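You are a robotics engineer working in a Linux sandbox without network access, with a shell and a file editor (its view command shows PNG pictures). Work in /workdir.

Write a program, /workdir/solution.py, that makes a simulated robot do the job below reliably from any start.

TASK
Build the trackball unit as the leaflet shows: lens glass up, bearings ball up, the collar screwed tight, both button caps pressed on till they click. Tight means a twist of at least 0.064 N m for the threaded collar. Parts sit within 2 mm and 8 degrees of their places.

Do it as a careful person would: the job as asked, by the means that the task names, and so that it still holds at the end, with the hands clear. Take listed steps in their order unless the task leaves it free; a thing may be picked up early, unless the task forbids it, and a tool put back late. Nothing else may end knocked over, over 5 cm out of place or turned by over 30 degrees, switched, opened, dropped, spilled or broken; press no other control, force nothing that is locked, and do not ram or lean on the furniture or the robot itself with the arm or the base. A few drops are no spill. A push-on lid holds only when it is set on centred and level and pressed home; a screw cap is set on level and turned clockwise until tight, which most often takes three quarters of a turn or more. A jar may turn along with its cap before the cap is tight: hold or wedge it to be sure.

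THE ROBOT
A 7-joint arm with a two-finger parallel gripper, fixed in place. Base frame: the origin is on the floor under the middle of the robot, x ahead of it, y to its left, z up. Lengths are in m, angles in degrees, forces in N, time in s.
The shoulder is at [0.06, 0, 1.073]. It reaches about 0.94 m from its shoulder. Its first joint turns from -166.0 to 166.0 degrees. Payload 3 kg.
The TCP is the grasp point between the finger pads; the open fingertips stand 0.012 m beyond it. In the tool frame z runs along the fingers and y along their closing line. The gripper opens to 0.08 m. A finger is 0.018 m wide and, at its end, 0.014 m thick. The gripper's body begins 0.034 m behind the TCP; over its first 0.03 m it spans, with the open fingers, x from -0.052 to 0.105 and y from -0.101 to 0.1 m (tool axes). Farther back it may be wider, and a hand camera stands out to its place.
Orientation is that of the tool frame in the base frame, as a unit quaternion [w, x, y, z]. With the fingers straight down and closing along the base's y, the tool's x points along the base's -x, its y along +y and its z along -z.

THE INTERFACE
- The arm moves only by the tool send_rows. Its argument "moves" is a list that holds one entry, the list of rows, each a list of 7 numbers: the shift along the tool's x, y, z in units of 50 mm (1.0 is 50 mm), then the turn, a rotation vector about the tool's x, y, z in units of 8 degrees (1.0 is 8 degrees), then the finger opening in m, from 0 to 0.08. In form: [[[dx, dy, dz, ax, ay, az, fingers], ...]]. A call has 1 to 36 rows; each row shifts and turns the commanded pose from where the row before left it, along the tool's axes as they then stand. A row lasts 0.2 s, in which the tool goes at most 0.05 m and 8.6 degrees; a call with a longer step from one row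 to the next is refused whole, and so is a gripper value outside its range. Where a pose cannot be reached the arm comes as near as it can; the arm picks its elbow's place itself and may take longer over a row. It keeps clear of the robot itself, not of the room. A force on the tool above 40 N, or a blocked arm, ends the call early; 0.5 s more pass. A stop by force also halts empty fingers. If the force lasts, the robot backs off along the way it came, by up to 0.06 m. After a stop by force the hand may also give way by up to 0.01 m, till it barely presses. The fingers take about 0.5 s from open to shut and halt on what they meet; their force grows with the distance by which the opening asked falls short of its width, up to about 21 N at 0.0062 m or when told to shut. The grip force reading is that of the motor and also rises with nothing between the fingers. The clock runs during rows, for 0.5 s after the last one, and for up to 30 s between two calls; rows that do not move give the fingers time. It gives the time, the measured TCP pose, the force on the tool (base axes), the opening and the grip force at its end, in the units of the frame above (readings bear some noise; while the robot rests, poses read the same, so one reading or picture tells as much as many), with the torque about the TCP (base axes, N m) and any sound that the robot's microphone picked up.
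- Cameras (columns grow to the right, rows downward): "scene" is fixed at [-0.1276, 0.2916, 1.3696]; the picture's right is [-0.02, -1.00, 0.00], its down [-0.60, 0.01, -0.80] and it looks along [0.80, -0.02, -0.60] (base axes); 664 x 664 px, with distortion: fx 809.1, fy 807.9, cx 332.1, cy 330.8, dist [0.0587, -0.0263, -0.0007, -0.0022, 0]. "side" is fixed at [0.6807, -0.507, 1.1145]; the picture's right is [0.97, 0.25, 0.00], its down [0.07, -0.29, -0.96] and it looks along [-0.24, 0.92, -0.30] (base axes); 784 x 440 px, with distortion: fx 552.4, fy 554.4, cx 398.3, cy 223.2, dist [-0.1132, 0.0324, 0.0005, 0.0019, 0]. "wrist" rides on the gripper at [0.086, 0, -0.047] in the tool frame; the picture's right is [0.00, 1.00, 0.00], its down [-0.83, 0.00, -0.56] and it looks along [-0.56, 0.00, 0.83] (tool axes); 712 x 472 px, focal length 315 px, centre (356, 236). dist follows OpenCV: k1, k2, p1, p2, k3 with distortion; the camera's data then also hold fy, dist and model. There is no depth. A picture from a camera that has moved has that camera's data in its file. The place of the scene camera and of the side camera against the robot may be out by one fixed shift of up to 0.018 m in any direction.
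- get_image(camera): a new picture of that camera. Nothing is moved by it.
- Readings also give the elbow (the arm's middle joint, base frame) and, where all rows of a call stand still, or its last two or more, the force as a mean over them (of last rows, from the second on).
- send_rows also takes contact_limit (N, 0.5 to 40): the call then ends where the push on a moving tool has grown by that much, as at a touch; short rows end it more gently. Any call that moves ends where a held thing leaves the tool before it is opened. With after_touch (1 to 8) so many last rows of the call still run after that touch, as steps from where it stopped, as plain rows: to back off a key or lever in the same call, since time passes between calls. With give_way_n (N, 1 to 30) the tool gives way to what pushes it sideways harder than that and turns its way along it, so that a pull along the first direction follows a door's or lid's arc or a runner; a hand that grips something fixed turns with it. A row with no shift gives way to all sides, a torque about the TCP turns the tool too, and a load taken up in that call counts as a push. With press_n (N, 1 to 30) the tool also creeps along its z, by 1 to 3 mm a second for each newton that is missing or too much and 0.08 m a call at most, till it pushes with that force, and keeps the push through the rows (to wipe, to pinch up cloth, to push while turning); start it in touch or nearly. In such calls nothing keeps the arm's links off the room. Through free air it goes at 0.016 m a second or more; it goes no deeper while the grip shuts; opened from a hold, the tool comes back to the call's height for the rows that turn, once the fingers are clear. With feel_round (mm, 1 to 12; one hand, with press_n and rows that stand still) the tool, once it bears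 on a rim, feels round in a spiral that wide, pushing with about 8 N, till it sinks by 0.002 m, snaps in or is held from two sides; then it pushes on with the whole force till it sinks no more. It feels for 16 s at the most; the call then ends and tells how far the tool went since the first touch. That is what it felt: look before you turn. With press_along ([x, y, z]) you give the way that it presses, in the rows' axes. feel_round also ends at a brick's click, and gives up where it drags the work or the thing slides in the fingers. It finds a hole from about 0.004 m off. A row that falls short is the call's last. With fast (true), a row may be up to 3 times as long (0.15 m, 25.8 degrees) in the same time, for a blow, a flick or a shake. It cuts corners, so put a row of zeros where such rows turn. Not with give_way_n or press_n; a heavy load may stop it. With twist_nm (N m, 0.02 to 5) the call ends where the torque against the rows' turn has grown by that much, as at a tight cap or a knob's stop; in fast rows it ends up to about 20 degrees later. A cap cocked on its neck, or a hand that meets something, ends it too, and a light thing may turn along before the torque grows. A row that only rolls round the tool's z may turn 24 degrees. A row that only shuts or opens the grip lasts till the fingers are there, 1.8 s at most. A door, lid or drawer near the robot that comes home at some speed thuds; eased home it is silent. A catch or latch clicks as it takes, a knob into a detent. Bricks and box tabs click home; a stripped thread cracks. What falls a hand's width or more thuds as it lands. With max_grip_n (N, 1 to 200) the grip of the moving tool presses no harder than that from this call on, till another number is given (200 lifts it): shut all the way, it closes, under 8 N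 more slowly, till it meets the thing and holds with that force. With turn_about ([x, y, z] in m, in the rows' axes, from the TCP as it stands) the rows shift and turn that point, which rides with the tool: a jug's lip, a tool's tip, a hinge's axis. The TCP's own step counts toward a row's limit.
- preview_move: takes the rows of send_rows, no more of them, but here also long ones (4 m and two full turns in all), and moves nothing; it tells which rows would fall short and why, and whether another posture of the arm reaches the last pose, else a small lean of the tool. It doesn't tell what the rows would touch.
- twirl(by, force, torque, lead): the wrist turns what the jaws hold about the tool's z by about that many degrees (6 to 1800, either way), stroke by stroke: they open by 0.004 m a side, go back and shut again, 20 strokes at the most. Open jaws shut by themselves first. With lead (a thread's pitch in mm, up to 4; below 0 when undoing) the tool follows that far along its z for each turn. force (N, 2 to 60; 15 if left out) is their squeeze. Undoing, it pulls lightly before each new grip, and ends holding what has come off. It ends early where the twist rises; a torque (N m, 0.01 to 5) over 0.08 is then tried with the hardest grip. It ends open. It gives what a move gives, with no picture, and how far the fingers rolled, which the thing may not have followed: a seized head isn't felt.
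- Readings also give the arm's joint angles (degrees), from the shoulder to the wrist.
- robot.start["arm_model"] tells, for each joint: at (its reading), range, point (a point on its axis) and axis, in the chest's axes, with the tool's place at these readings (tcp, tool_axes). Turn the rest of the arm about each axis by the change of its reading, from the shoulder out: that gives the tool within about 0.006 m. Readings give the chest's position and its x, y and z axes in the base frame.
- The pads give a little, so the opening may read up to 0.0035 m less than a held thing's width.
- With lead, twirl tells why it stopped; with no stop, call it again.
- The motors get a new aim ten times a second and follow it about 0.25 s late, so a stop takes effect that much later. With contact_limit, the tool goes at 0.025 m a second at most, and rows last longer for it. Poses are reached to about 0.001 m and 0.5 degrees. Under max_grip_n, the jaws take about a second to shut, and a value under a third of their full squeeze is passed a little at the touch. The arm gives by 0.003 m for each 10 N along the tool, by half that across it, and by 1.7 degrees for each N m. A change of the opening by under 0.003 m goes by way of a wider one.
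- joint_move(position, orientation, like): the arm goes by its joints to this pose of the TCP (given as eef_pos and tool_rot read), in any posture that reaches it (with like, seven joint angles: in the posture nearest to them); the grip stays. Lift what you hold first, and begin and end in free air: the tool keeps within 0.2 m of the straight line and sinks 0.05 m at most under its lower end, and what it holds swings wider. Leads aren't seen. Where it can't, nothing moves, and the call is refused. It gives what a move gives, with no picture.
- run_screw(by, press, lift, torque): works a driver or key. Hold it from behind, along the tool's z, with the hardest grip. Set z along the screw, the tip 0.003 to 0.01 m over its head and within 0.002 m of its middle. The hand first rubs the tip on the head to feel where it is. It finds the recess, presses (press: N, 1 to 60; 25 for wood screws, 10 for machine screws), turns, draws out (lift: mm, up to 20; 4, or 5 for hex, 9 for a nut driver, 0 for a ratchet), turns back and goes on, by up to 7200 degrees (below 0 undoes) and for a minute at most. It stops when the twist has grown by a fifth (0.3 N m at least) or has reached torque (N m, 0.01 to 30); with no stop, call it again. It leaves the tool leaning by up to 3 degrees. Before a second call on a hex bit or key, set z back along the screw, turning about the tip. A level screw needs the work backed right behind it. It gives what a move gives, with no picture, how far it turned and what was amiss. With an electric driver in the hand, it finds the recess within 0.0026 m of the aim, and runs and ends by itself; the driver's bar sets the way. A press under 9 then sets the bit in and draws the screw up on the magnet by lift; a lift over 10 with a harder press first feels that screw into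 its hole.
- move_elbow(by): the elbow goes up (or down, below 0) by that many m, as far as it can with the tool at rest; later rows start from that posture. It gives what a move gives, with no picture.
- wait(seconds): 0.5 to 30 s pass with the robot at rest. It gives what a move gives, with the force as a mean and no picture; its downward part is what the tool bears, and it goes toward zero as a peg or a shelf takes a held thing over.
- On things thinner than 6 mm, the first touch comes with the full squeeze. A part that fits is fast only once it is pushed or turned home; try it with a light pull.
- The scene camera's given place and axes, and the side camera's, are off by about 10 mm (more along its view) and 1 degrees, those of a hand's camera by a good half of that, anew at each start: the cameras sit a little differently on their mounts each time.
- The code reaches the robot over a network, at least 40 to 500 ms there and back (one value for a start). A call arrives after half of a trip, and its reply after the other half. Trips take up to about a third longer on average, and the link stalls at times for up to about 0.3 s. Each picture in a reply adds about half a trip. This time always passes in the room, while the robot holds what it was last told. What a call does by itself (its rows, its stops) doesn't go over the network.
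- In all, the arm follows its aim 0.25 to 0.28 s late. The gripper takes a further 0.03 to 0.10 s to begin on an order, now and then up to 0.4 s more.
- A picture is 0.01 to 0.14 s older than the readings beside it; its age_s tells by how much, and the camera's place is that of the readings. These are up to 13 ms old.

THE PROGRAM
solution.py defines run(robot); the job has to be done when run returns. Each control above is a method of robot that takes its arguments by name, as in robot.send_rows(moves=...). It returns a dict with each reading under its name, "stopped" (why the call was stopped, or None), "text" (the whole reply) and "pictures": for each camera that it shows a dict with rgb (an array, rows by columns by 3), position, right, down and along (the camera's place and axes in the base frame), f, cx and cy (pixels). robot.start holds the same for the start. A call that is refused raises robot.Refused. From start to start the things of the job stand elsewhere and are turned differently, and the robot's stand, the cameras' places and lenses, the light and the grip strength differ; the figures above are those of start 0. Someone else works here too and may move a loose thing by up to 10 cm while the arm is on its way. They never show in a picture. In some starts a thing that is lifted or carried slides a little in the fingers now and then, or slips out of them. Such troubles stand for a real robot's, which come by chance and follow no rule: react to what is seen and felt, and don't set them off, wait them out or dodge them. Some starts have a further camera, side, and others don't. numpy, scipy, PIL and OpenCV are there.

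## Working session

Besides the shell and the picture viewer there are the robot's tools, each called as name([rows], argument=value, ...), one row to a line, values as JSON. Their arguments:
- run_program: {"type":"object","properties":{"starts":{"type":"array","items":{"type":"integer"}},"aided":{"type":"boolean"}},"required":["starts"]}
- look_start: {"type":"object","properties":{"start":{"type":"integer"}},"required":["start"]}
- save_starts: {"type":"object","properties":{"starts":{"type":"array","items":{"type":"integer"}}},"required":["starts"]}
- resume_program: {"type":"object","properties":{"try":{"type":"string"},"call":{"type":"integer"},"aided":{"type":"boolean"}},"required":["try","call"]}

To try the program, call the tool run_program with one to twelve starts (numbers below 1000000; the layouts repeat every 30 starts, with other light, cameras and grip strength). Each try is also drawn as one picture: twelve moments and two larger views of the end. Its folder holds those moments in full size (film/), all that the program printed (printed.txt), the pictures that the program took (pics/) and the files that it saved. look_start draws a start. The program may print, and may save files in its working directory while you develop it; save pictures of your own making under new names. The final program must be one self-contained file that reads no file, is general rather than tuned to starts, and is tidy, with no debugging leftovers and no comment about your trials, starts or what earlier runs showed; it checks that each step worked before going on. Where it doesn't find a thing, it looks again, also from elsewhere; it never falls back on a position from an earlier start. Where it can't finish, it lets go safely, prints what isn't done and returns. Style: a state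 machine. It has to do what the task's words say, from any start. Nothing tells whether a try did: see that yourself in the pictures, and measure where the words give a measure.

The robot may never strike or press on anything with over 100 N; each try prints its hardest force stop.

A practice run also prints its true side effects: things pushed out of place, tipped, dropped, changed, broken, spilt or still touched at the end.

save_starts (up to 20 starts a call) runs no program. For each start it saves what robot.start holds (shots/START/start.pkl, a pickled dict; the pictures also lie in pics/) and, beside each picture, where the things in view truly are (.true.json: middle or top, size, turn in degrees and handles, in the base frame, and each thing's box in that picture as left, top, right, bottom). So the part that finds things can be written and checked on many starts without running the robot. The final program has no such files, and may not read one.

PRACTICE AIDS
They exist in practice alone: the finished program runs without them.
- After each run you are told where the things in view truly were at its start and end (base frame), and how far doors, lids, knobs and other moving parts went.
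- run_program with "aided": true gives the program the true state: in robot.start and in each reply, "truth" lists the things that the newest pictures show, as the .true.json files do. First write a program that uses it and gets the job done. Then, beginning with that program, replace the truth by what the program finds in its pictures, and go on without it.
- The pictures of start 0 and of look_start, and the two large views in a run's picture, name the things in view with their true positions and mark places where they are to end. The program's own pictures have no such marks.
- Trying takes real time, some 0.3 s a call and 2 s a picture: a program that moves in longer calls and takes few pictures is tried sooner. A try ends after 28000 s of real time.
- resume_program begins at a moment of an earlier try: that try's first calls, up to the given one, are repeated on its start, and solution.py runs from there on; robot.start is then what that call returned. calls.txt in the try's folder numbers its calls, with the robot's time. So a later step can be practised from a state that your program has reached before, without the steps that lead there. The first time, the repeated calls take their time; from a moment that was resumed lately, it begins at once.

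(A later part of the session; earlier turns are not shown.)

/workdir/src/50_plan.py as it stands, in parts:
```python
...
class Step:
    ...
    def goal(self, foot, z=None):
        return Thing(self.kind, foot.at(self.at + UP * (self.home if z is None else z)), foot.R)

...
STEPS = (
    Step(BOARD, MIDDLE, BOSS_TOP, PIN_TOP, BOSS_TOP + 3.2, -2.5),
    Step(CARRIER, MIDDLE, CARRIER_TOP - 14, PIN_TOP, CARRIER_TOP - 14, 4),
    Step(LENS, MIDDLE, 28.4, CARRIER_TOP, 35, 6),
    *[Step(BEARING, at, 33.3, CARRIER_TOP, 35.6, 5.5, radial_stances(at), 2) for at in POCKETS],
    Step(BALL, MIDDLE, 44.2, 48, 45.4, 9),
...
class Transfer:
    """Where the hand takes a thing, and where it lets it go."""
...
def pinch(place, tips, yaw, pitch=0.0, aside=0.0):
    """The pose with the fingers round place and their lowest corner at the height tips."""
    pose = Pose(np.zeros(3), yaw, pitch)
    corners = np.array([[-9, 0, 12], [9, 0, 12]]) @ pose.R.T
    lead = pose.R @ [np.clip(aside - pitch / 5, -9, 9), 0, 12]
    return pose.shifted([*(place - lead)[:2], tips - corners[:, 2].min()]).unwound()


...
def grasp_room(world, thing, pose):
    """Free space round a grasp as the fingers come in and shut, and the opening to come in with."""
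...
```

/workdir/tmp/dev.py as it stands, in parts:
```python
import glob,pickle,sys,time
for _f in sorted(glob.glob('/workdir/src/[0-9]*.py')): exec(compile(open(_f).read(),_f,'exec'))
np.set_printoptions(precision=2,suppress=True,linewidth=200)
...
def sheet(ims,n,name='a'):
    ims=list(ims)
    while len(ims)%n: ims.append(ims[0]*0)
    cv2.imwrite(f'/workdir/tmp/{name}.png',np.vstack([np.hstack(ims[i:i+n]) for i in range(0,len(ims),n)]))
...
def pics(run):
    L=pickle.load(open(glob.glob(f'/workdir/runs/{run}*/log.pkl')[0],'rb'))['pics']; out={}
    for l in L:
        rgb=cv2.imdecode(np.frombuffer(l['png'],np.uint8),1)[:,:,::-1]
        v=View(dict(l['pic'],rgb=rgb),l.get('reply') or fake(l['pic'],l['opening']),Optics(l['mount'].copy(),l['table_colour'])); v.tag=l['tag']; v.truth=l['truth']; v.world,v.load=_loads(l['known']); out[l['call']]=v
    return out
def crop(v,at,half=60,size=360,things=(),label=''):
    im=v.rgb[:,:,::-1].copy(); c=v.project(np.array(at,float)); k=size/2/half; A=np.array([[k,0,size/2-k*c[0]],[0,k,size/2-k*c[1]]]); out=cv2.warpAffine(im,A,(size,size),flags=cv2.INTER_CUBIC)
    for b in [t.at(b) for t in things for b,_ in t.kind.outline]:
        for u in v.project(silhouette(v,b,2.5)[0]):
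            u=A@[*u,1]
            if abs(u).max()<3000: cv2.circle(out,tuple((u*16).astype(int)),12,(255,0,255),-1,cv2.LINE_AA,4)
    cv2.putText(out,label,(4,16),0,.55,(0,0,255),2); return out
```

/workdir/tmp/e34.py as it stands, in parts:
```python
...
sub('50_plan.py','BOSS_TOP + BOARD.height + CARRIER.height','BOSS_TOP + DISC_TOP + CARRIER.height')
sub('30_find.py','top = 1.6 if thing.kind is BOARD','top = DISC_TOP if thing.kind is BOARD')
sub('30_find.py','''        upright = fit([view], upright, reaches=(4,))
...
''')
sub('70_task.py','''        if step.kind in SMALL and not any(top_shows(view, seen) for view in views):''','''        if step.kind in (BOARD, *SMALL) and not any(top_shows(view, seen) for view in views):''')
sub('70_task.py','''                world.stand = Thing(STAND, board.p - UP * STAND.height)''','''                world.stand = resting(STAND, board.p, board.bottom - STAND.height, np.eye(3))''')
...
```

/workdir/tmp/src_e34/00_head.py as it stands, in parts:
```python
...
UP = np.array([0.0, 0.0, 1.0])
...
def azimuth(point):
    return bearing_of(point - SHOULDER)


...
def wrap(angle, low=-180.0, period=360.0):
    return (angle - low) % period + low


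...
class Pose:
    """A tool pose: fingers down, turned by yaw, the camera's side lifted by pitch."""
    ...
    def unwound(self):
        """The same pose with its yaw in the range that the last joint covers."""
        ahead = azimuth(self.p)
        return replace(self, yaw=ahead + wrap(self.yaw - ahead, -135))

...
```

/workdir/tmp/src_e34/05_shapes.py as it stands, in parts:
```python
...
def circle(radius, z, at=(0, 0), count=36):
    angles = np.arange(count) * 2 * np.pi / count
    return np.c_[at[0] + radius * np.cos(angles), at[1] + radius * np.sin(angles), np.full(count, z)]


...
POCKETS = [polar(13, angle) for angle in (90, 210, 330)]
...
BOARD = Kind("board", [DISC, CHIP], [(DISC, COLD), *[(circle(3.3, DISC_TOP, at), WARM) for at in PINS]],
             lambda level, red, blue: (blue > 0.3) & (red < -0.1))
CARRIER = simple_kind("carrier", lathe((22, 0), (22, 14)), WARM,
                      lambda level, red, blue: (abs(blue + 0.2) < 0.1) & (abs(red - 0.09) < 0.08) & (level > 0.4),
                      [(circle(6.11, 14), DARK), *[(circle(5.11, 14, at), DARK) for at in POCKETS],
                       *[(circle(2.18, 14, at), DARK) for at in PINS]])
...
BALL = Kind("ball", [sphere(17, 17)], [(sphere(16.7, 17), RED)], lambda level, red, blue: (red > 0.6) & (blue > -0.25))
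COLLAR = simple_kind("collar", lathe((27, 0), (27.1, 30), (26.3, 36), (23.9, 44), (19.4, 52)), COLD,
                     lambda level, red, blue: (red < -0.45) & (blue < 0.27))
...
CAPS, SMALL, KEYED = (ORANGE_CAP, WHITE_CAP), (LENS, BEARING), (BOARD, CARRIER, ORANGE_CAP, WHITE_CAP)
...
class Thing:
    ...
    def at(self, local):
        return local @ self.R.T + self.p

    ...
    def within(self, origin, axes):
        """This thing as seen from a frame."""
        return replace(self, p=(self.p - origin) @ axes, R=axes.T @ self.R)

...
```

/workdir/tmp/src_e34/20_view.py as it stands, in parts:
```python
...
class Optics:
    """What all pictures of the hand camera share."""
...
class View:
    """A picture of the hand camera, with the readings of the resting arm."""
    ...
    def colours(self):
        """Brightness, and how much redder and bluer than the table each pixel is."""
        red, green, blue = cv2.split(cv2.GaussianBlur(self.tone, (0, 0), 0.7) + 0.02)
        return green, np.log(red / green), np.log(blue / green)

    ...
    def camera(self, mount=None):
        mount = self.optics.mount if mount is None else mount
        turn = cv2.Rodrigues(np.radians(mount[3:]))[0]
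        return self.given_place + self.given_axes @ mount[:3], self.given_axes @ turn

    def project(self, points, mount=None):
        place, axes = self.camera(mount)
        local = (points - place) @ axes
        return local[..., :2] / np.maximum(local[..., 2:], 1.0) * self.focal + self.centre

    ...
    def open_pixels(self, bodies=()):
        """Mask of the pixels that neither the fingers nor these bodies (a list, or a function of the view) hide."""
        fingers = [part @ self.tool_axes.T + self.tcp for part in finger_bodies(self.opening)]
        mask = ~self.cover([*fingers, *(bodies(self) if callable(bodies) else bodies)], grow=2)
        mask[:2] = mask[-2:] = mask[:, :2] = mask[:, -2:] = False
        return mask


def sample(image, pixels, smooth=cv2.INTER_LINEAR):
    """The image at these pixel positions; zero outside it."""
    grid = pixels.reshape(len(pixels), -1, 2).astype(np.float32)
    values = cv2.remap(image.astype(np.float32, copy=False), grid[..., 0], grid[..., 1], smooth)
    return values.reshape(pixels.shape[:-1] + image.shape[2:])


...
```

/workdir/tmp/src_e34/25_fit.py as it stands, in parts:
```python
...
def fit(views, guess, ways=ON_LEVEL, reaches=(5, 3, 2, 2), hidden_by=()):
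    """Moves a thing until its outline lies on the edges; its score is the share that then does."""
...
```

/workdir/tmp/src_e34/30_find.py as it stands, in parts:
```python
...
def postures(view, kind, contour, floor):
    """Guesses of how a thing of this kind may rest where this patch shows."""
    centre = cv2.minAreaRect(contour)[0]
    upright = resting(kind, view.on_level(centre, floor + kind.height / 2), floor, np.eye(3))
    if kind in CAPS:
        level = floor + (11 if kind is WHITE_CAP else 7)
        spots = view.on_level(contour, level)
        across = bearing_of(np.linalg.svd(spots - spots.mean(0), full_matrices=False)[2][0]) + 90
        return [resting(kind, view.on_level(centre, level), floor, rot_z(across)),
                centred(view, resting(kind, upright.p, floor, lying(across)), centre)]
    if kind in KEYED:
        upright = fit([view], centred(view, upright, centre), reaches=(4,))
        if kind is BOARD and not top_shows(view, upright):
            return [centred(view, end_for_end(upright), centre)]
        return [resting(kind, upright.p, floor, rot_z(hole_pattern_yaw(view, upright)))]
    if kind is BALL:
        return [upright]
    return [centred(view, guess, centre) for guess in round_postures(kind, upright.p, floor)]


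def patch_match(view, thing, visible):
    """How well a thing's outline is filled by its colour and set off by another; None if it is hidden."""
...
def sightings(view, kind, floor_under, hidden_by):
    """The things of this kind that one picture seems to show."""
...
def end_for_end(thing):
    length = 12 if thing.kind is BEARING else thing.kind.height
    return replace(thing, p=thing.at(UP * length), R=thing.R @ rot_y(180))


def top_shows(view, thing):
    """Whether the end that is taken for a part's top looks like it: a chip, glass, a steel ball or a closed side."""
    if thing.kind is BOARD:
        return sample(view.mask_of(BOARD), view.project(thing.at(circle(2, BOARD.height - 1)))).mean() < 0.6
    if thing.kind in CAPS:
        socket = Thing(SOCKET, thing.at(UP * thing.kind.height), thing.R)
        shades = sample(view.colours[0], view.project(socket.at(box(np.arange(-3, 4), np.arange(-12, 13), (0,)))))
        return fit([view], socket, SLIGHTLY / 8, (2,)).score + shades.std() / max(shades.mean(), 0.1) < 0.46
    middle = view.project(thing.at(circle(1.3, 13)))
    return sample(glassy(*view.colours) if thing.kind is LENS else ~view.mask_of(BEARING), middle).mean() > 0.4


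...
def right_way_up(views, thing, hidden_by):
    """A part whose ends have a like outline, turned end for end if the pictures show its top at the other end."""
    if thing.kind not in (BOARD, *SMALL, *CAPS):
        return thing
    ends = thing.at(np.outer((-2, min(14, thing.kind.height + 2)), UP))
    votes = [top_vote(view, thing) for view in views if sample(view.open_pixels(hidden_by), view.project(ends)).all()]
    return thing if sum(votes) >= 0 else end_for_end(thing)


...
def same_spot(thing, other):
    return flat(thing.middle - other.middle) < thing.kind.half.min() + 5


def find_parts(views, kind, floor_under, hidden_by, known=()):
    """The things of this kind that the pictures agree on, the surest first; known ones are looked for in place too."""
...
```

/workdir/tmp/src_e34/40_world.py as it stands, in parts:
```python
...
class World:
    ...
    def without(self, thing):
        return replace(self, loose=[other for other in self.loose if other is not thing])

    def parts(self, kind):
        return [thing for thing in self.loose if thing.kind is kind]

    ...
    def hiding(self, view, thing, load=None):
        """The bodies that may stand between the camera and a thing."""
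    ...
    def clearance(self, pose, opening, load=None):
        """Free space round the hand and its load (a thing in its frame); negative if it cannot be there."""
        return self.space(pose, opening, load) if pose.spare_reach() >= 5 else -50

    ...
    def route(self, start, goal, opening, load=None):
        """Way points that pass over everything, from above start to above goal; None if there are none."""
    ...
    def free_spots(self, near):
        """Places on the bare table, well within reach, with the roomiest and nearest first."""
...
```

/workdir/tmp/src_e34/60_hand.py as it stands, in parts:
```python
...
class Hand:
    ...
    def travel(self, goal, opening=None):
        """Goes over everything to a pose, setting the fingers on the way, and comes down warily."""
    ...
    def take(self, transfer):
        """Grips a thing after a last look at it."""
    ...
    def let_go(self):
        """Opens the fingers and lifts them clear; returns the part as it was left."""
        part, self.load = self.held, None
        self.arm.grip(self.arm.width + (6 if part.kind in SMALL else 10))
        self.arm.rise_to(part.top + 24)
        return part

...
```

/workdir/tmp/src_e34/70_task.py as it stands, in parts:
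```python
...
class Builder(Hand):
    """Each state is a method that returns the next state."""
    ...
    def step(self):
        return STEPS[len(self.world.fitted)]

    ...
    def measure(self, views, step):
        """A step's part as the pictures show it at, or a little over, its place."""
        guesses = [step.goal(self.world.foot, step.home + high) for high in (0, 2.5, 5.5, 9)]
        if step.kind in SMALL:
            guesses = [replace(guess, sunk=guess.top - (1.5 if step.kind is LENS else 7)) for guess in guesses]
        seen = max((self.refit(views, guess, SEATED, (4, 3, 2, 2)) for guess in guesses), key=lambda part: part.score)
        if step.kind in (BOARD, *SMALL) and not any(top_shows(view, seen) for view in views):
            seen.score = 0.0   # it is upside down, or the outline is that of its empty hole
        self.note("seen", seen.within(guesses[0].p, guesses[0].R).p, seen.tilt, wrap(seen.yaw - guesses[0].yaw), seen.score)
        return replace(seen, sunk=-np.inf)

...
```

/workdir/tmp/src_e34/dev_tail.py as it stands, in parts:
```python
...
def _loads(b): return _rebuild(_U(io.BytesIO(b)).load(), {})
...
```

View /workdir/runs/064_start189/film.png

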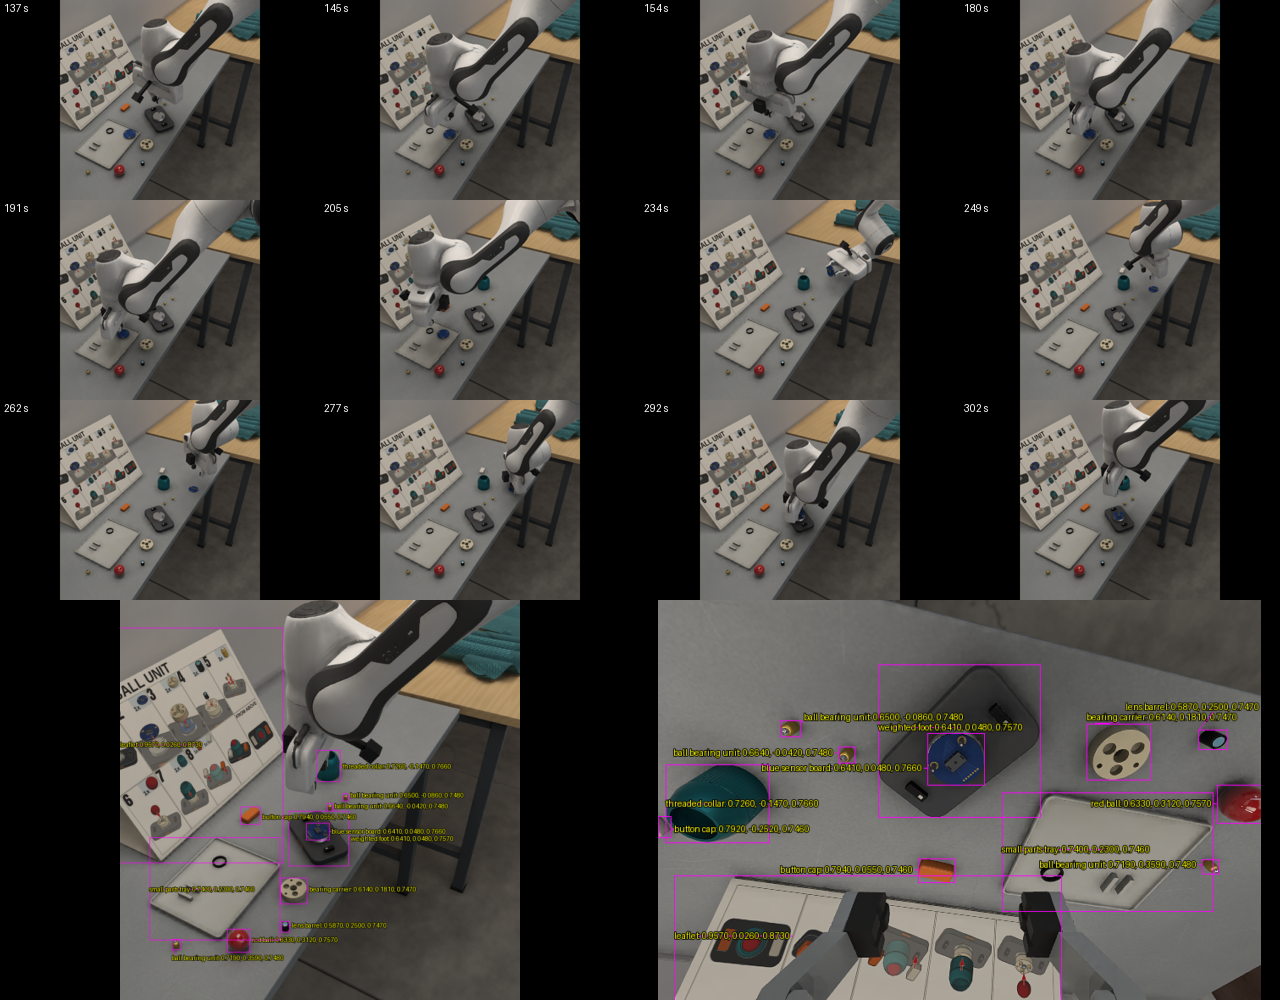

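```bash
cd /workdir && cp -r src tmp/src_e35 && cat > tmp/x_flipc.py <<'E'

_next = Builder.next_step
def next_step(self):
    _next(self); return self.finish if len(self.world.fitted) == 2 else self.find_part
Builder.next_step = next_step
PATIENCE = 9
_pick = Builder.pick
def pick(self):
    if self.step.kind is CARRIER and not getattr(self, 'flipped', 0):
        self.flipped = 1
        w, th = self.world, self.target
        best = max(((grasp_room(w, th, g), g) for g in (pinch(th.middle, th.bottom + 1.3, y, -26, 0) for y in range(0, 360, 15))), key=lambda e: e[0][0])
        for spot, t in itertools.product(w.without(th).free_spots(th.p)[:60:6], (-90, 90, -70, 70)):
            rel = Pose(spot + UP * 66, azimuth(spot) + t, 95).unwound()
            if w.without(th).clearance(rel, 56) > 3: break
        self.take(Transfer(th, best[1], best[0][1], rel)); self.travel(rel); self.let_go()
        self.last_seen = spot; self.setbacks += 1
        return self.examine_foot
    return _pick(self)
Builder.pick = pick
E
tail -4 runs/062_start189/dev.log; EXP=tmp/x_flipc.py python3 mk.py 062_start189 91 find_part; cat src/25_fit.py
```

```text
91 release:board0 seen [0.19, 0.25, -0.33] 0.18 0.19 0.92
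91 next_step:board0 >> t=233.8 real=153 cpu=44
91 finish:carrier1 >> t=233.8 real=153 cpu=44
92 finish:carrier1 END real=154
1715560
# ---------------------------------------------------------------- fitting outlines to edges

def silhouette(view, body, spacing):
    """Points along the outline of a convex body, with their outward normals in the picture."""
    pixels = view.project(body)
    first = cv2.convexHull(pixels.astype(np.float32), returnPoints=False).ravel()
    second = np.roll(first, -1)
    sides = pixels[second] - pixels[first]
    lengths = np.maximum(np.linalg.norm(sides, axis=1), 1e-9)
    ends = np.cumsum(lengths)
    count = int(np.clip(ends[-1] / spacing, 12, 160))
    marks = (np.arange(count) + 0.5) * ends[-1] / count
    side = np.searchsorted(ends, marks)
    back = ((ends[side] - marks) / lengths[side])[:, None]
    normals = np.c_[sides[:, 1], -sides[:, 0]] / lengths[:, None]
    normals *= np.sign((normals * (pixels[first] - pixels[first].mean(0))).sum(1))[:, None]
    return body[first[side]] * back + body[second[side]] * (1 - back), normals[side]


def nearest_edges(view, pixels, normals, contrast, reach):
    """How far along each normal the edge lies, and how clear it is (0 to 1)."""
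    steps = np.arange(-reach - 1, reach + 1.01, 0.25)
    line = pixels[:, None] + steps[:, None] * normals[:, None]
    beside = 0.7 * normals[:, None, ::-1] * [1, -1]
    profile = sum(sample(view.linear, line + k * beside, cv2.INTER_CUBIC) for k in (-1, 0, 1)) / 3
    slope = -4 * ndimage.gaussian_filter1d((profile * contrast[:, None]).sum(2), 2.5, axis=1, order=1)
    clarity = slope / (ndimage.gaussian_filter1d(profile.mean(2), 4, axis=1) + 0.03)
    peaks = (slope >= np.roll(slope, 1, 1)) & (slope >= np.roll(slope, -1, 1))
    peaks[:, :3] = peaks[:, -3:] = False
    merit = peaks * np.sqrt(np.maximum(clarity, 0) * np.maximum(slope, 0)) * np.exp(-0.8 * (steps / reach) ** 2)
    rows, best = np.arange(len(pixels)), np.clip(merit.argmax(1), 1, len(steps) - 2)
    before, peak, after = (slope[rows, best + k] for k in (-1, 0, 1))
    offsets = steps[best] + np.clip((before - after) / np.minimum(before - 2 * peak + after, -1e-9) / 8, -0.25, 0.25)
    return offsets, (merit[rows, best] > 0) * np.clip(clarity[rows, best] / 0.08 - 0.25, 0, 1)


def edge_evidence(view, thing, visible, reach):
    """Visible outline points of a thing: (points, normals, offsets of the edges, their clarity)."""
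    eye = view.camera()[0]
    top_shows = (eye - thing.middle) @ thing.R[:, 2] > 10
    found = [(*silhouette(view, thing.at(body), 2.5), contrast)
             for body, contrast in thing.kind.outline[:None if top_shows else 1]]
    points, normals = (np.vstack([entry[k] for entry in found]) for k in (0, 1))
    contrast = np.vstack([np.tile(entry[2], (len(entry[0]), 1)) for entry in found])
    pixels = view.project(points)
    shown = (sample(visible, pixels) > 0.99) & (points[:, 2] > thing.sunk)
    if thing.kind.knob:
        to_knob = thing.at(UP * thing.kind.knob[0]) - points
        to_eye = (eye - points) / np.linalg.norm(eye - points, axis=1, keepdims=True)
        beside = np.linalg.norm(np.cross(to_knob, to_eye), axis=1) > thing.kind.knob[1]
        shown &= beside | ((to_knob * to_eye).sum(1) < 1)
    if not shown.any():
        return np.zeros((0, 3)), np.zeros((0, 2)), np.zeros(0), np.zeros(0)
    return points[shown], normals[shown], *nearest_edges(view, pixels[shown], normals[shown], contrast[shown], reach)


def freedoms(shifts=(), turns=()):
    """Ways in which a thing may differ from its guess, each as long as it is likely to go."""
    return np.array([[*shift, 0, 0, 0] for shift in shifts] + [[0, 0, 0, *turn] for turn in turns], float)


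ON_LEVEL = freedoms([(20, 0, 0), (0, 20, 0)], [(0, 0, 20)])
SLIGHTLY = freedoms([(3, 0, 0), (0, 3, 0)], [(0, 0, 3)])
UPRIGHT = freedoms(20 * np.eye(3), [(0, 0, 20)])
ANYHOW = freedoms(20 * np.eye(3), 20 * np.eye(3))


def displaced(thing, motion):
    return thing.moved(motion[:3], cv2.Rodrigues(np.radians(motion[3:]))[0])


def edge_equations(view, thing, visible, reach, ways, with_mount=False):
    """Linear equations that pull the outline onto its edges, with robust weights."""
    points, normals, offsets, clarity = edge_evidence(view, thing, visible, reach)
    pixels = view.project(points)
    columns = [view.project(points + 1e-3 * (way[:3] + np.cross(np.radians(way[3:]), points - thing.middle)))
               for way in ways]
    if with_mount:
        columns += [view.project(points, view.optics.mount + 1e-3 * way) for way in np.diag(MOUNT_SPREAD)]
    slopes = np.array([((column - pixels) * normals).sum(1) * 1e3 for column in columns]).T
    return slopes, offsets, clarity


def robust_step(slopes, offsets, clarity, gone, scale):
    """Least-squares step that discounts stray edges; gone is how far the unknowns are from their guess."""
    step = np.zeros(len(gone))
    for width in (3 * scale, scale, scale, scale):
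        weights = clarity / (1 + ((offsets - slopes @ step) / width) ** 2)
        step = np.linalg.solve((slopes.T * weights) @ slopes + np.eye(len(gone)), (slopes.T * weights) @ offsets - gone)
    return step


def fit(views, guess, ways=ON_LEVEL, reaches=(5, 3, 2, 2), hidden_by=()):
    """Moves a thing until its outline lies on the edges; its score is the share that then does."""
    if not views:
        return replace(guess, score=0.0)
    masks = [view.open_pixels(hidden_by) for view in views]
    thing, gone = guess, np.zeros(len(ways))
    for reach in reaches:
        equations = [edge_equations(view, thing, mask, reach, ways) for view, mask in zip(views, masks)]
        gone = gone + robust_step(*map(np.concatenate, zip(*equations)), gone, max(0.3, reach / 6))
        thing = displaced(guess, gone @ ways)
    evidence = [edge_evidence(view, thing, mask, 2)[2:] for view, mask in zip(views, masks)]
    offsets, clarity = map(np.concatenate, zip(*evidence))
    return replace(thing, score=(clarity * np.exp(-(offsets / 0.9) ** 2)).sum() / max(len(offsets), 12))


def best_fit(views, guesses, **options):
    return max((fit(views, guess, **options) for guess in guesses), key=lambda thing: thing.score)


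def calibrate_on_edges(views, things, hidden_by):
    """Refines the camera's seat together with these upright things; returns the things."""
    mount, things, size = views[0].optics.mount, list(things), len(UPRIGHT)
    for reach in (5, 4, 3, 2, 2, 2):
        equations = []
        for view, (k, thing) in itertools.product(views, enumerate(things)):
            mask = view.open_pixels(hidden_by(view, thing))
            slopes, offsets, clarity = edge_equations(view, thing, mask, reach, UPRIGHT, with_mount=True)
            wide = np.zeros((len(slopes), size * len(things) + 6))
            wide[:, size * k:size * (k + 1)], wide[:, -6:] = slopes[:, :size], slopes[:, size:]
            equations.append((wide, offsets, clarity))
        gone = np.r_[np.zeros(size * len(things)), mount / MOUNT_SPREAD]
        step = robust_step(*map(np.concatenate, zip(*equations)), gone, max(0.3, reach / 6))
        things = [displaced(thing, way @ UPRIGHT) for thing, way in zip(things, step[:-6].reshape(-1, size))]
        mount += step[-6:] * MOUNT_SPREAD
    return things
```

resume_program(try="062_start189", call=91)

```text
start 189: the program ran to its end; ended at 347 s after 51 calls; force stops 0; side effects: none; picture: runs/065_start189/film.png
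truly, at the start (base frame, m): weighted foot middle [0.641, 0.048, 0.757], turned 146.0 degrees; blue sensor board middle [0.768, 0.27, 0.755], turned -70.0 degrees; bearing carrier middle [0.614, 0.181, 0.747], turned -77.0 degrees; lens barrel middle [0.587, 0.25, 0.747], turned -11.0 degrees; ball bearing unit middle [0.719, 0.359, 0.748], turned -150.0 degrees; ball bearing unit middle [0.65, -0.086, 0.748], turned 13.0 degrees; ball bearing unit middle [0.664, -0.042, 0.748], turned 114.0 degrees; red ball middle [0.633, 0.312, 0.757], turned -91.0 degrees; threaded collar middle [0.726, -0.147, 0.766], turned -11.0 degrees; button cap middle [0.792, -0.252, 0.746], turned 14.0 degrees; button cap middle [0.794, 0.055, 0.746], turned 174.0 degrees
truly, at the end (base frame, m): weighted foot middle [0.641, 0.048, 0.757], turned 146.0 degrees; blue sensor board middle [0.64, 0.048, 0.766], turned 146.0 degrees; bearing carrier middle [0.641, 0.048, 0.773], turned 146.0 degrees; lens barrel middle [0.587, 0.25, 0.747], turned -11.0 degrees; ball bearing unit middle [0.719, 0.359, 0.748], turned -150.0 degrees; ball bearing unit middle [0.65, -0.086, 0.748], turned 13.0 degrees; ball bearing unit middle [0.664, -0.042, 0.748], turned 114.0 degrees; red ball middle [0.633, 0.312, 0.757], turned -91.0 degrees; threaded collar middle [0.726, -0.147, 0.766], turned -11.0 degrees; button cap middle [0.792, -0.252, 0.746], turned 14.0 degrees; button cap middle [0.794, 0.055, 0.746], turned 174.0 degrees; small parts tray middle [0.74, 0.23, 0.746], turned -90.0 degrees; leaflet middle [0.957, 0.026, 0.873], turned -91.0 degrees
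pick: there is no free way
The trackball unit is built.
```

```bash
cd /workdir && cut -c1-200 runs/065_start189/dev.log | head -40
```

```text
91 find_part:carrier1 >> t=234.1 real=0 cpu=0
95 find_part:carrier1 target [(np.float64(0.8068559393043113), np.float64(0.0))]
95 pick:carrier1 >> t=242.0 real=6 cpu=2
99 pick:carrier1  refit carrier d [0.47, -0.62, 0.0] 0.14 s 0.90
102 pick:carrier1  take [4.73, -0.0, 14.02] [-24.9, 0.01] 34.40 s 0.90 w 44.10
102 pick:carrier1 TROUBLE there is no free way
102 recover:carrier1 >> t=256.0 real=13 cpu=4
103 put_aside:carrier1 >> t=258.2 real=14 cpu=4
105 put_aside:carrier1  load 0.86 False [-0.06, 0.01, 0.42] 154.35
105 put_aside:carrier1  check_load [4.67, 0.01, 14.43] [-24.81, -0.08] 34.58 s 0.86 w 44.10
109 examine_foot:carrier1 >> t=275.4 real=27 cpu=4
115 examine_foot:carrier1  refit foot d [0.1, -0.04, 0.0] 0.09 s 0.94
115 examine_foot:carrier1 foot [0.1, -0.04, 0.0] 0.09 0.94
115 examine_foot:carrier1  refit board d [-0.43, -0.08, -0.4] 0.12 s 0.88
115 examine_foot:carrier1  refit board d [-0.43, -0.09, -2.9] 0.11 s 0.87
115 examine_foot:carrier1  refit board d [-0.37, -0.06, -5.17] 0.12 s 0.62
115 examine_foot:carrier1  refit board d [-0.35, -0.21, -1.65] 0.61 s 0.18
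115 examine_foot:carrier1 seen [0.31, 0.31, -0.4] 0.23 0.12 0.88
115 place_foot:carrier1 >> t=292.4 real=37 cpu=8
115 find_part:carrier1 >> t=292.4 real=37 cpu=8
119 find_part:carrier1 target [(np.float64(0.8353906329770796), np.float64(0.0))]
119 pick:carrier1 >> t=302.9 real=43 cpu=9
123 pick:carrier1  refit carrier d [-0.03, -0.25, 0.0] -0.09 s 0.92
126 pick:carrier1  take [-0.19, -0.0, 15.98] [0.0, 0.0] 15.07 s 0.92 w 44.10
126 insert:carrier1 >> t=317.6 real=49 cpu=10
129 insert:carrier1  load 0.79 False [0.12, 0.08, 0.11] 179.96
129 insert:carrier1  check_load [-0.07, 0.08, 16.09] [0.04, 0.0] 15.18 s 0.79 w 44.10
129 insert:carrier1  refit foot d [0.07, -0.1, 0.0] 0.06 s 0.85
133 insert:carrier1    down -0.89 [-0.0, -0.24, 0.44]
134 insert:carrier1    down 1.31 [-0.17, -0.5, 0.18]
135 insert:carrier1    down 2.41 [1.99, 0.45, 0.1]
136 insert:carrier1    down 4.51 [2.9, -0.59, -0.08]
138 insert:carrier1 peck True [-0.18, 0.22, 9.71] [0.39, 0.5, -0.1]
138 release:carrier1 >> t=339.1 real=67 cpu=10
141 release:carrier1 foot [0.07, -0.13, 0.0] 0.02 0.79
141 release:carrier1  refit carrier d [0.05, 0.23, 0.07] 0.10 s 0.95
141 release:carrier1  refit carrier d [0.04, 0.24, -2.43] 0.10 s 0.95
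141 release:carrier1  refit carrier d [0.09, 0.21, 0.3] -0.52 s 0.15
141 release:carrier1  refit carrier d [0.03, 0.24, 0.17] -0.26 s 0.13
141 release:carrier1 seen [0.09, -0.22, 0.07] 0.02 0.10 0.95
```

```bash
cd /workdir && cat > tmp/x_flipc.py <<'E'

_next = Builder.next_step
def next_step(self):
    _next(self); return self.finish if len(self.world.fitted) == 2 else self.find_part
Builder.next_step = next_step
PATIENCE = 9
_pick = Builder.pick
def pick(self):
    if self.step.kind is CARRIER and not getattr(self, 'flipped', 0):
        self.flipped = 1
        w, th = self.world, self.target
        best = max(((grasp_room(w, th, g), g) for g in (pinch(th.middle, th.bottom + 1.3, y, -26, 0) for y in range(0, 360, 15))), key=lambda e: e[0][0])
        for spot, t in itertools.product(w.without(th).free_spots(th.p)[:60:6], (-90, 90, -70, 70, -50, 50)):
            rel = Pose(spot + UP * 62, azimuth(spot) + t, 90).unwound()
            if w.without(th).clearance(rel, 56) > 3 and w.without(th).route(best[1], rel, 44, th.within(best[1].p, best[1].R)): break
        self.take(Transfer(th, best[1], best[0][1], rel)); self.travel(rel); self.let_go()
        self.last_seen = spot; self.setbacks += 1
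        return self.examine_foot
    return _pick(self)
Builder.pick = pick
E
EXP=tmp/x_flipc.py python3 mk.py 062_start189 91 find_part
```

```text
1715644
```

resume_program(try="062_start189", call=91)

```text
start 189: the program ran to its end; ended at 493 s after 88 calls; force stops 0; side effects: none; picture: runs/066_start189/film.png
truly, at the start (base frame, m): weighted foot middle [0.641, 0.048, 0.757], turned 146.0 degrees; blue sensor board middle [0.768, 0.27, 0.755], turned -70.0 degrees; bearing carrier middle [0.614, 0.181, 0.747], turned -77.0 degrees; lens barrel middle [0.587, 0.25, 0.747], turned -11.0 degrees; ball bearing unit middle [0.719, 0.359, 0.748], turned -150.0 degrees; ball bearing unit middle [0.65, -0.086, 0.748], turned 13.0 degrees; ball bearing unit middle [0.664, -0.042, 0.748], turned 114.0 degrees; red ball middle [0.633, 0.312, 0.757], turned -91.0 degrees; threaded collar middle [0.726, -0.147, 0.766], turned -11.0 degrees; button cap middle [0.792, -0.252, 0.746], turned 14.0 degrees; button cap middle [0.794, 0.055, 0.746], turned 174.0 degrees
truly, at the end (base frame, m): weighted foot middle [0.641, 0.048, 0.757], turned 146.0 degrees; blue sensor board middle [0.64, 0.048, 0.766], turned 146.0 degrees; bearing carrier middle [0.641, 0.048, 0.773], turned 146.0 degrees; lens barrel middle [0.587, 0.25, 0.747], turned -11.0 degrees; ball bearing unit middle [0.719, 0.359, 0.748], turned -150.0 degrees; ball bearing unit middle [0.65, -0.086, 0.748], turned 13.0 degrees; ball bearing unit middle [0.664, -0.042, 0.748], turned 114.0 degrees; red ball middle [0.633, 0.312, 0.757], turned -91.0 degrees; threaded collar middle [0.726, -0.147, 0.766], turned -11.0 degrees; button cap middle [0.792, -0.252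, 0.746], turned 14.0 degrees; button cap middle [0.794, 0.055, 0.746], turned 174.0 degrees; small parts tray middle [0.74, 0.23, 0.746], turned -90.0 degrees; leaflet middle [0.957, 0.026, 0.873], turned -91.0 degrees
The trackball unit is built.
```

```bash
cd /workdir && cut -c1-200 runs/066_start189/dev.log | grep -v 'refit\|down' | head -50
```

```text
91 find_part:carrier1 >> t=234.1 real=0 cpu=0
95 find_part:carrier1 target [(np.float64(0.8315147846122686), np.float64(0.0))]
95 pick:carrier1 >> t=242.0 real=6 cpu=2
102 pick:carrier1  take [5.54, 0.01, 14.63] [-25.06, -0.08] 34.00 s 0.90 w 44.00
107 examine_foot:carrier1 >> t=273.3 real=25 cpu=3
113 examine_foot:carrier1 foot [0.07, -0.11, 0.0] 0.11 0.91
113 examine_foot:carrier1 seen [0.29, 0.33, -0.51] 0.15 0.11 0.88
113 place_foot:carrier1 >> t=287.7 real=35 cpu=8
113 find_part:carrier1 >> t=287.7 real=35 cpu=8
117 find_part:carrier1 target [(np.float64(0.5198028771268483), np.float64(0.0))]
117 find_part:carrier1 >> t=300.3 real=60 cpu=27
123 find_part:carrier1 target [(np.float64(0.8132094620213778), np.float64(180.0))]
123 pick:carrier1 >> t=334.0 real=74 cpu=31
130 pick:carrier1  take [-4.32, 0.03, 3.38] [24.83, -0.26] 62.25 s 0.85 w 44.10
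132 pick:carrier1  load 0.85 False [-0.07, 0.02, -0.09] 25.86
132 pick:carrier1  check_load [-4.38, 0.05, 3.3] [24.99, -0.36] 62.06 s 0.85 w 44.10
136 find_part:carrier1 >> t=370.9 real=98 cpu=33
142 find_part:carrier1 target []
142 pick:carrier1 >> t=384.4 real=148 cpu=76
148 pick:carrier1  take [-5.88, 0.01, 7.97] [51.7, -0.05] -92.19 s 0.63 w 44.00
150 pick:carrier1  load 0.54 False [0.7, -0.04, -0.6] 115.71
150 pick:carrier1  check_load [-5.18, -0.04, 7.37] [51.63, 0.48] -91.62 s 0.54 w 44.00
154 find_part:carrier1 >> t=445.0 real=173 cpu=77
158 find_part:carrier1 target [(np.float64(0.8406499562055983), np.float64(0.0))]
158 pick:carrier1 >> t=453.2 real=179 cpu=80
165 pick:carrier1  take [-0.86, -0.02, 16.87] [0.31, 0.14] 45.31 s 0.92 w 43.90
165 insert:carrier1 >> t=466.7 real=184 cpu=80
168 insert:carrier1  load 0.83 False [0.36, -0.01, -0.01] 179.73
168 insert:carrier1  check_load [-0.5, -0.03, 16.87] [0.23, 0.14] 45.35 s 0.83 w 43.90
175 insert:carrier1 peck True [-0.48, 0.06, 8.59] [1.11, 1.13, 0.5]
175 release:carrier1 >> t=485.5 real=200 cpu=81
178 release:carrier1 foot [0.11, -0.02, 0.0] -0.11 0.79
178 release:carrier1 seen [-0.08, -0.13, 0.31] 0.25 0.02 0.92
178 next_step:carrier1 >> t=488.7 real=203 cpu=81
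178 finish:lens2 >> t=488.7 real=203 cpu=81
179 finish:lens2 END real=204
```

View /workdir/runs/066_start189/film.png

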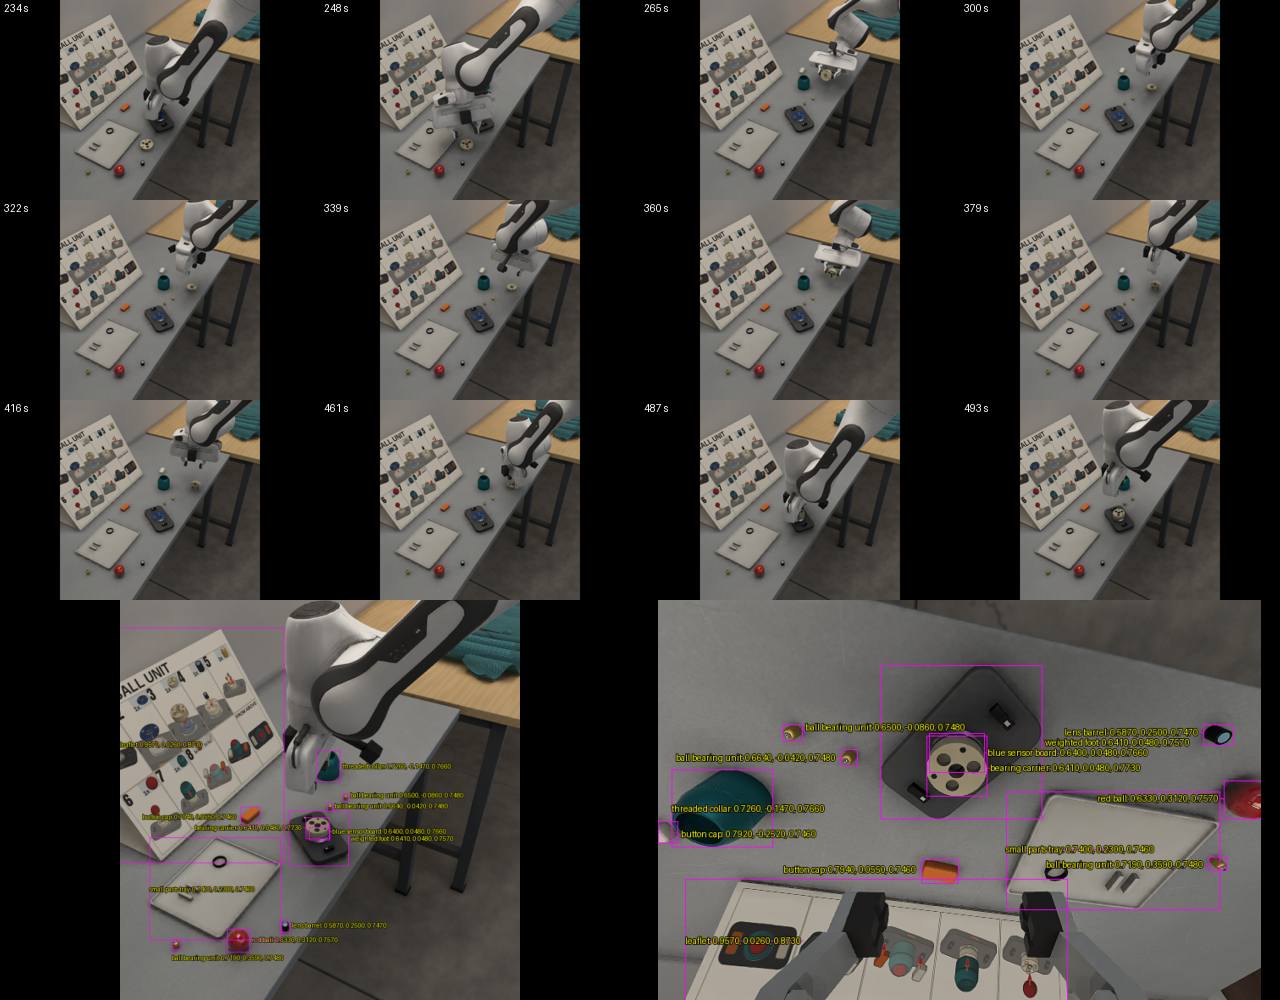

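```bash
cd /workdir && cat > tmp/t71.py <<'E'
exec(open('/workdir/tmp/dev.py').read())
P=pics('066_start189'); ims=[]
for c,v in P.items():
    ps=v.world.parts(CARRIER)
    if ps and c in (93,95,115,117,119,121,123,138,140,142,156,158): ims.append(crop(v,ps[0].middle,70,250,label=f'{c} {ps[0].tilt:.0f}'))
sheet(ims,6)
E
python3 tmp/t71.py
```

```text
(no output)
```

View /workdir/tmp/a.png

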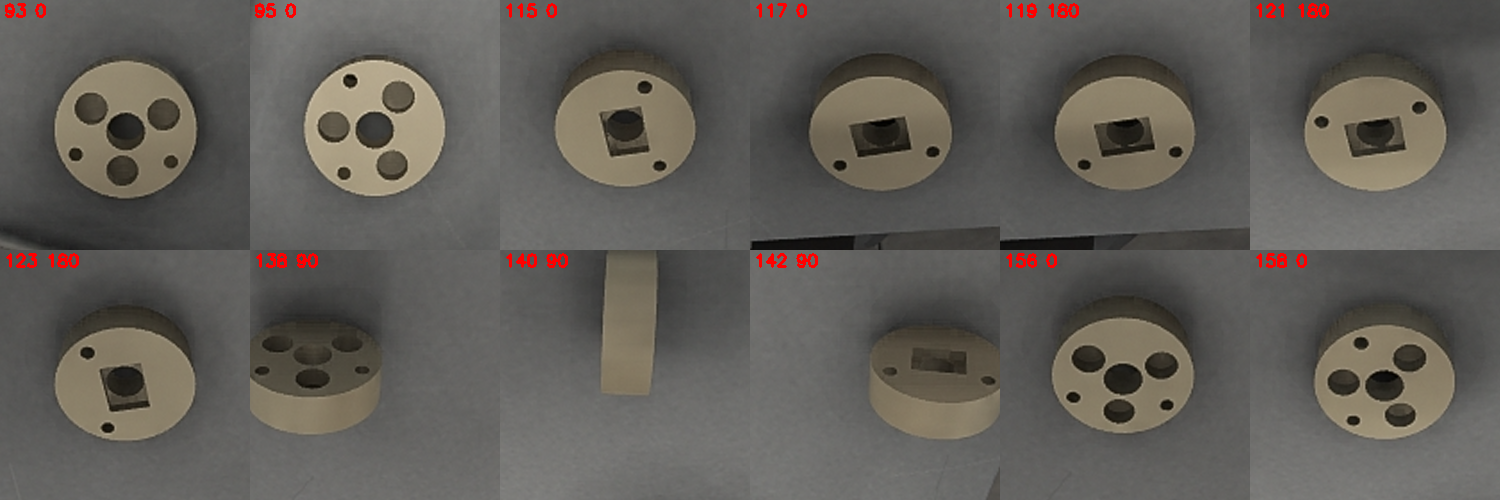

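```bash
cd /workdir && cat > tmp/t72.py <<'E'
exec(open('/workdir/tmp/dev.py').read())
import collections
def h3(view,thing):
    s=abs(np.fft.rfft(sample(view.colours[0], view.project(thing.at(circle(13, 14))))))
    return s[3]/max(s[0],1e-6)
runs=[f.split('/')[3] for f in sorted(glob.glob('/workdir/runs/0[456]*/log.pkl'))]
runs=[r for r in runs if r[:3]>='044'][-int(sys.argv[1]):]
out=collections.defaultdict(list)
for r in runs:
    L=pickle.load(open(f'/workdir/runs/{r}/log.pkl','rb'))['pics']
    for l in L:
        tag=l['tag']
        if not (tag.startswith(('calibrate','find_part:board','find_part:carrier','pick:carrier','release:carrier','examine_foot:lens','examine_foot:carrier'))): continue
        w,load=_loads(l['known'])
        if not w.foot: continue
        if tag.startswith(('release','examine_foot:lens')): ps=[STEPS[1].goal(w.foot)]
        else: ps=w.parts(CARRIER)
        if not ps or load: continue
        rgb=cv2.imdecode(np.frombuffer(l['png'],np.uint8),1)[:,:,::-1]
        v=View(dict(l['pic'],rgb=rgb),l['reply'],Optics(l['mount'].copy(),l['table_colour']))
        th=ps[0]
        if 10<th.tilt<170: continue
        if th.tilt>90: th=end_for_end(th)
        m=patch_match(v,th,v.open_pixels(w.hiding(v,th)))
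        if not m or m<0.3: continue
        th=fit([v],th,reaches=(4,2))
        out[tag.split(':')[0]].append((round(h3(v,th),3),r,l['call'],round(np.linalg.norm(v.camera()[0]-th.p))))
for k,a in out.items():
    a.sort(); print(k,len(a),np.percentile([x[0] for x in a],[5,50,95]),a[:9])
E
ls runs | sed 's/_.*//' | sort | uniq -c | tail -25 | tr '\n' ' '; timeout 550 python3 tmp/t72.py 70
```

```text
      2 042      12 043       1 044       1 045       1 046       1 047       1 048       1 049       1 050      12 051       3 052      12 053      12 054       1 055       1 056       1 057       1 058       1 059       1 060      10 061       4 062       1 063       1 064       1 065       1 066 find_part 150 [0.16 0.27 0.31] [(np.float32(0.001), '066_start189', 115, 190), (np.float32(0.002), '066_start189', 117, 187), (np.float32(0.002), '066_start189', 123, 189), (np.float32(0.003), '066_start189', 121, 188), (np.float32(0.008), '066_start189', 119, 190), (np.float32(0.151), '061_start181', 62, 450), (np.float32(0.155), '063_start189', 65, 159), (np.float32(0.157), '064_start189', 65, 159), (np.float32(0.161), '051_start166', 51, 181)]
pick 20 [0.17 0.25 0.28] [(np.float32(0.002), '066_start189', 127, 122), (np.float32(0.18), '051_start166', 57, 140), (np.float32(0.219), '051_start171', 58, 128), (np.float32(0.226), '051_start179', 156, 122), (np.float32(0.237), '051_start165', 60, 123), (np.float32(0.24), '051_start162', 73, 123), (np.float32(0.241), '051_start169', 63, 112), (np.float32(0.244), '051_start168', 59, 123), (np.float32(0.247), '065_start189', 123, 130)]
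release 15 [0.21 0.23 0.27] [(np.float32(0.197), '051_start171', 74, 128), (np.float32(0.215), '051_start166', 98, 125), (np.float32(0.216), '051_start167', 87, 134), (np.float32(0.221), '051_start161', 89, 119), (np.float32(0.221), '051_start170', 122, 120), (np.float32(0.223), '065_start189', 141, 132), (np.float32(0.228), '051_start165', 76, 124), (np.float32(0.232), '051_start163', 115, 121), (np.float32(0.233), '051_start168', 92, 109)]
examine_foot 3 [0.28 0.31 0.32] [(np.float32(0.273), '065_start189', 115, 365), (np.float32(0.313), '051_start163', 77, 235), (np.float32(0.323), '051_start163', 75, 293)]
calibrate 25 [0.22 0.27 0.33] [(np.float32(0.13), '051_start164', 25, 265), (np.float32(0.22), '062_start189', 21, 222), (np.float32(0.227), '061_start189', 21, 221), (np.float32(0.241), '051_start169', 23, 223), (np.float32(0.241), '061_start183', 19, 226), (np.float32(0.246), '061_start180', 21, 230), (np.float32(0.247), '062_start180', 21, 230), (np.float32(0.248), '061_start183', 23, 234), (np.float32(0.248), '061_start183', 25, 250)]
```

```bash
cd /workdir && cat > tmp/e36.py <<'E'
def sub(f,a,b):
    p='/workdir/src/'+f; s=open(p).read(); assert s.count(a)==1,(f,a,s.count(a)); open(p,'w').write(s.replace(a,b))
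sub('30_find.py','''        if kind is BOARD and not top_shows(view, upright):''','''        if not top_shows(view, upright):''')
sub('30_find.py','''    """Whether the end that is taken for a part's top looks like it: a chip, glass, a steel ball or a closed side."""
''','''    """Whether the end that is taken for a part's top has its marks: chip, pockets, closed side, glass or steel ball."""
''')
sub('30_find.py','''    if thing.kind in CAPS:
        socket =''','''    if thing.kind is CARRIER:
        waves = abs(np.fft.rfft(sample(view.colours[0], view.project(thing.at(circle(13, CARRIER.height))))))
        return waves[len(POCKETS)] > 0.06 * waves[0]
    if thing.kind in CAPS:
        socket =''')
sub('30_find.py','''    if thing.kind not in (BOARD, *SMALL, *CAPS):''','''    if thing.kind in (BALL, COLLAR):''')
sub('70_task.py','''        if step.kind in (BOARD, *SMALL) and not any(''','''        if step.kind in (BOARD, CARRIER, *SMALL) and not any(''')
E
python3 tmp/e36.py && cat > tmp/t73.py <<'E'
exec(open('/workdir/tmp/dev.py').read())
import collections
runs=[f.split('/')[3] for f in sorted(glob.glob('/workdir/runs/0[456]*/log.pkl'))]
runs=[r for r in runs if r[:3]>='043']
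n=0; bad=[]
for r in runs:
    L=pickle.load(open(f'/workdir/runs/{r}/log.pkl','rb'))['pics']
    cal=[l for l in L if l['tag'].startswith('calibrate')]
    if not cal: continue
    w,_=_loads(cal[0]['known'])
    if not w.parts(CARRIER): continue
    th=w.parts(CARRIER)[0]; V=[]
    for l in L:
        if not l['tag'].startswith(('survey','calibrate')): continue
        rgb=cv2.imdecode(np.frombuffer(l['png'],np.uint8),1)[:,:,::-1]
        v=View(dict(l['pic'],rgb=rgb),l['reply'],Optics(cal[0]['mount'].copy(),cal[0]['table_colour'])); V.append(v)
        for s in sightings(v,CARRIER,w.floor_under,w.screens):
            if same_spot(s,th):
                n+=1
                if s.tilt>10: bad.append((r,l['call'],round(s.score,2),round(np.linalg.norm(v.camera()[0]-s.p))))
    f=find_parts(V[:8],CARRIER,w.floor_under,w.screens)
    print(r,[(round(x.score,2),round(x.tilt),round(wrap(x.yaw-th.yaw))) for x in f],flush=True)
print(n,bad)
E
timeout 570 python3 tmp/t73.py 2>&1 | sed 's/np.float64//g' | tr '\n' ';'
```

```text
043_start149 [((0.83), 0, 0)];043_start150 [((0.86), 0, 0)];043_start151 [((0.8), 0, 0)];043_start152 [((0.8), 0, 0)];043_start153 [((0.75), 0, 0)];043_start154 [((0.84), 0, 0)];043_start155 [((0.82), 0, 0)];043_start156 [((0.83), 0, 0)];043_start157 [((0.82), 0, 0)];043_start158 [((0.73), 0, 0)];043_start159 [((0.84), 0, 0)];043_start160 [((0.88), 0, 0)];051_start161 [((0.78), 0, 0)];051_start162 [((0.81), 0, 0)];051_start163 [((0.88), 0, 0)];051_start164 [((0.84), 0, 0)];051_start165 [((0.82), 0, 0)];051_start166 [((0.66), 0, 0)];051_start167 [((0.87), 0, 0)];051_start168 [((0.82), 0, 0)];051_start169 [((0.86), 0, 0)];051_start170 [((0.84), 0, 0)];051_start171 [((0.81), 0, 0)];051_start179 [((0.84), 0, 0)];055_start1010 [((0.79), 0, 0)];061_start180 [((0.8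), 0, 0)];061_start181 [((0.85), 0, 0)];061_start182 [((0.84), 0, 0)];061_start183 [((0.82), 0, 0)];061_start184 [((0.73), 0, 0)];061_start186 [((0.86), 0, 0)];061_start187 [((0.82), 0, 0)];061_start188 [((0.79), 0, 0)];061_start189 [((0.85), 0, 0)];062_start180 [((0.82), 0, 0)];062_start182 [((0.84), 0, 0)];062_start188 [((0.78), 0, 0)];062_start189 [((0.82), 0, 0)];180 [('043_start155', 17, (0.53), 365), ('043_start159', 17, (0.57), 284), ('043_start159', 23, (0.65), 239), ('051_start164', 25, (0.51), 255), ('051_start167', 13, (0.29), 290), ('051_start167', 15, (0.37), 288), ('051_start167', 25, (0.67), 262)];
```

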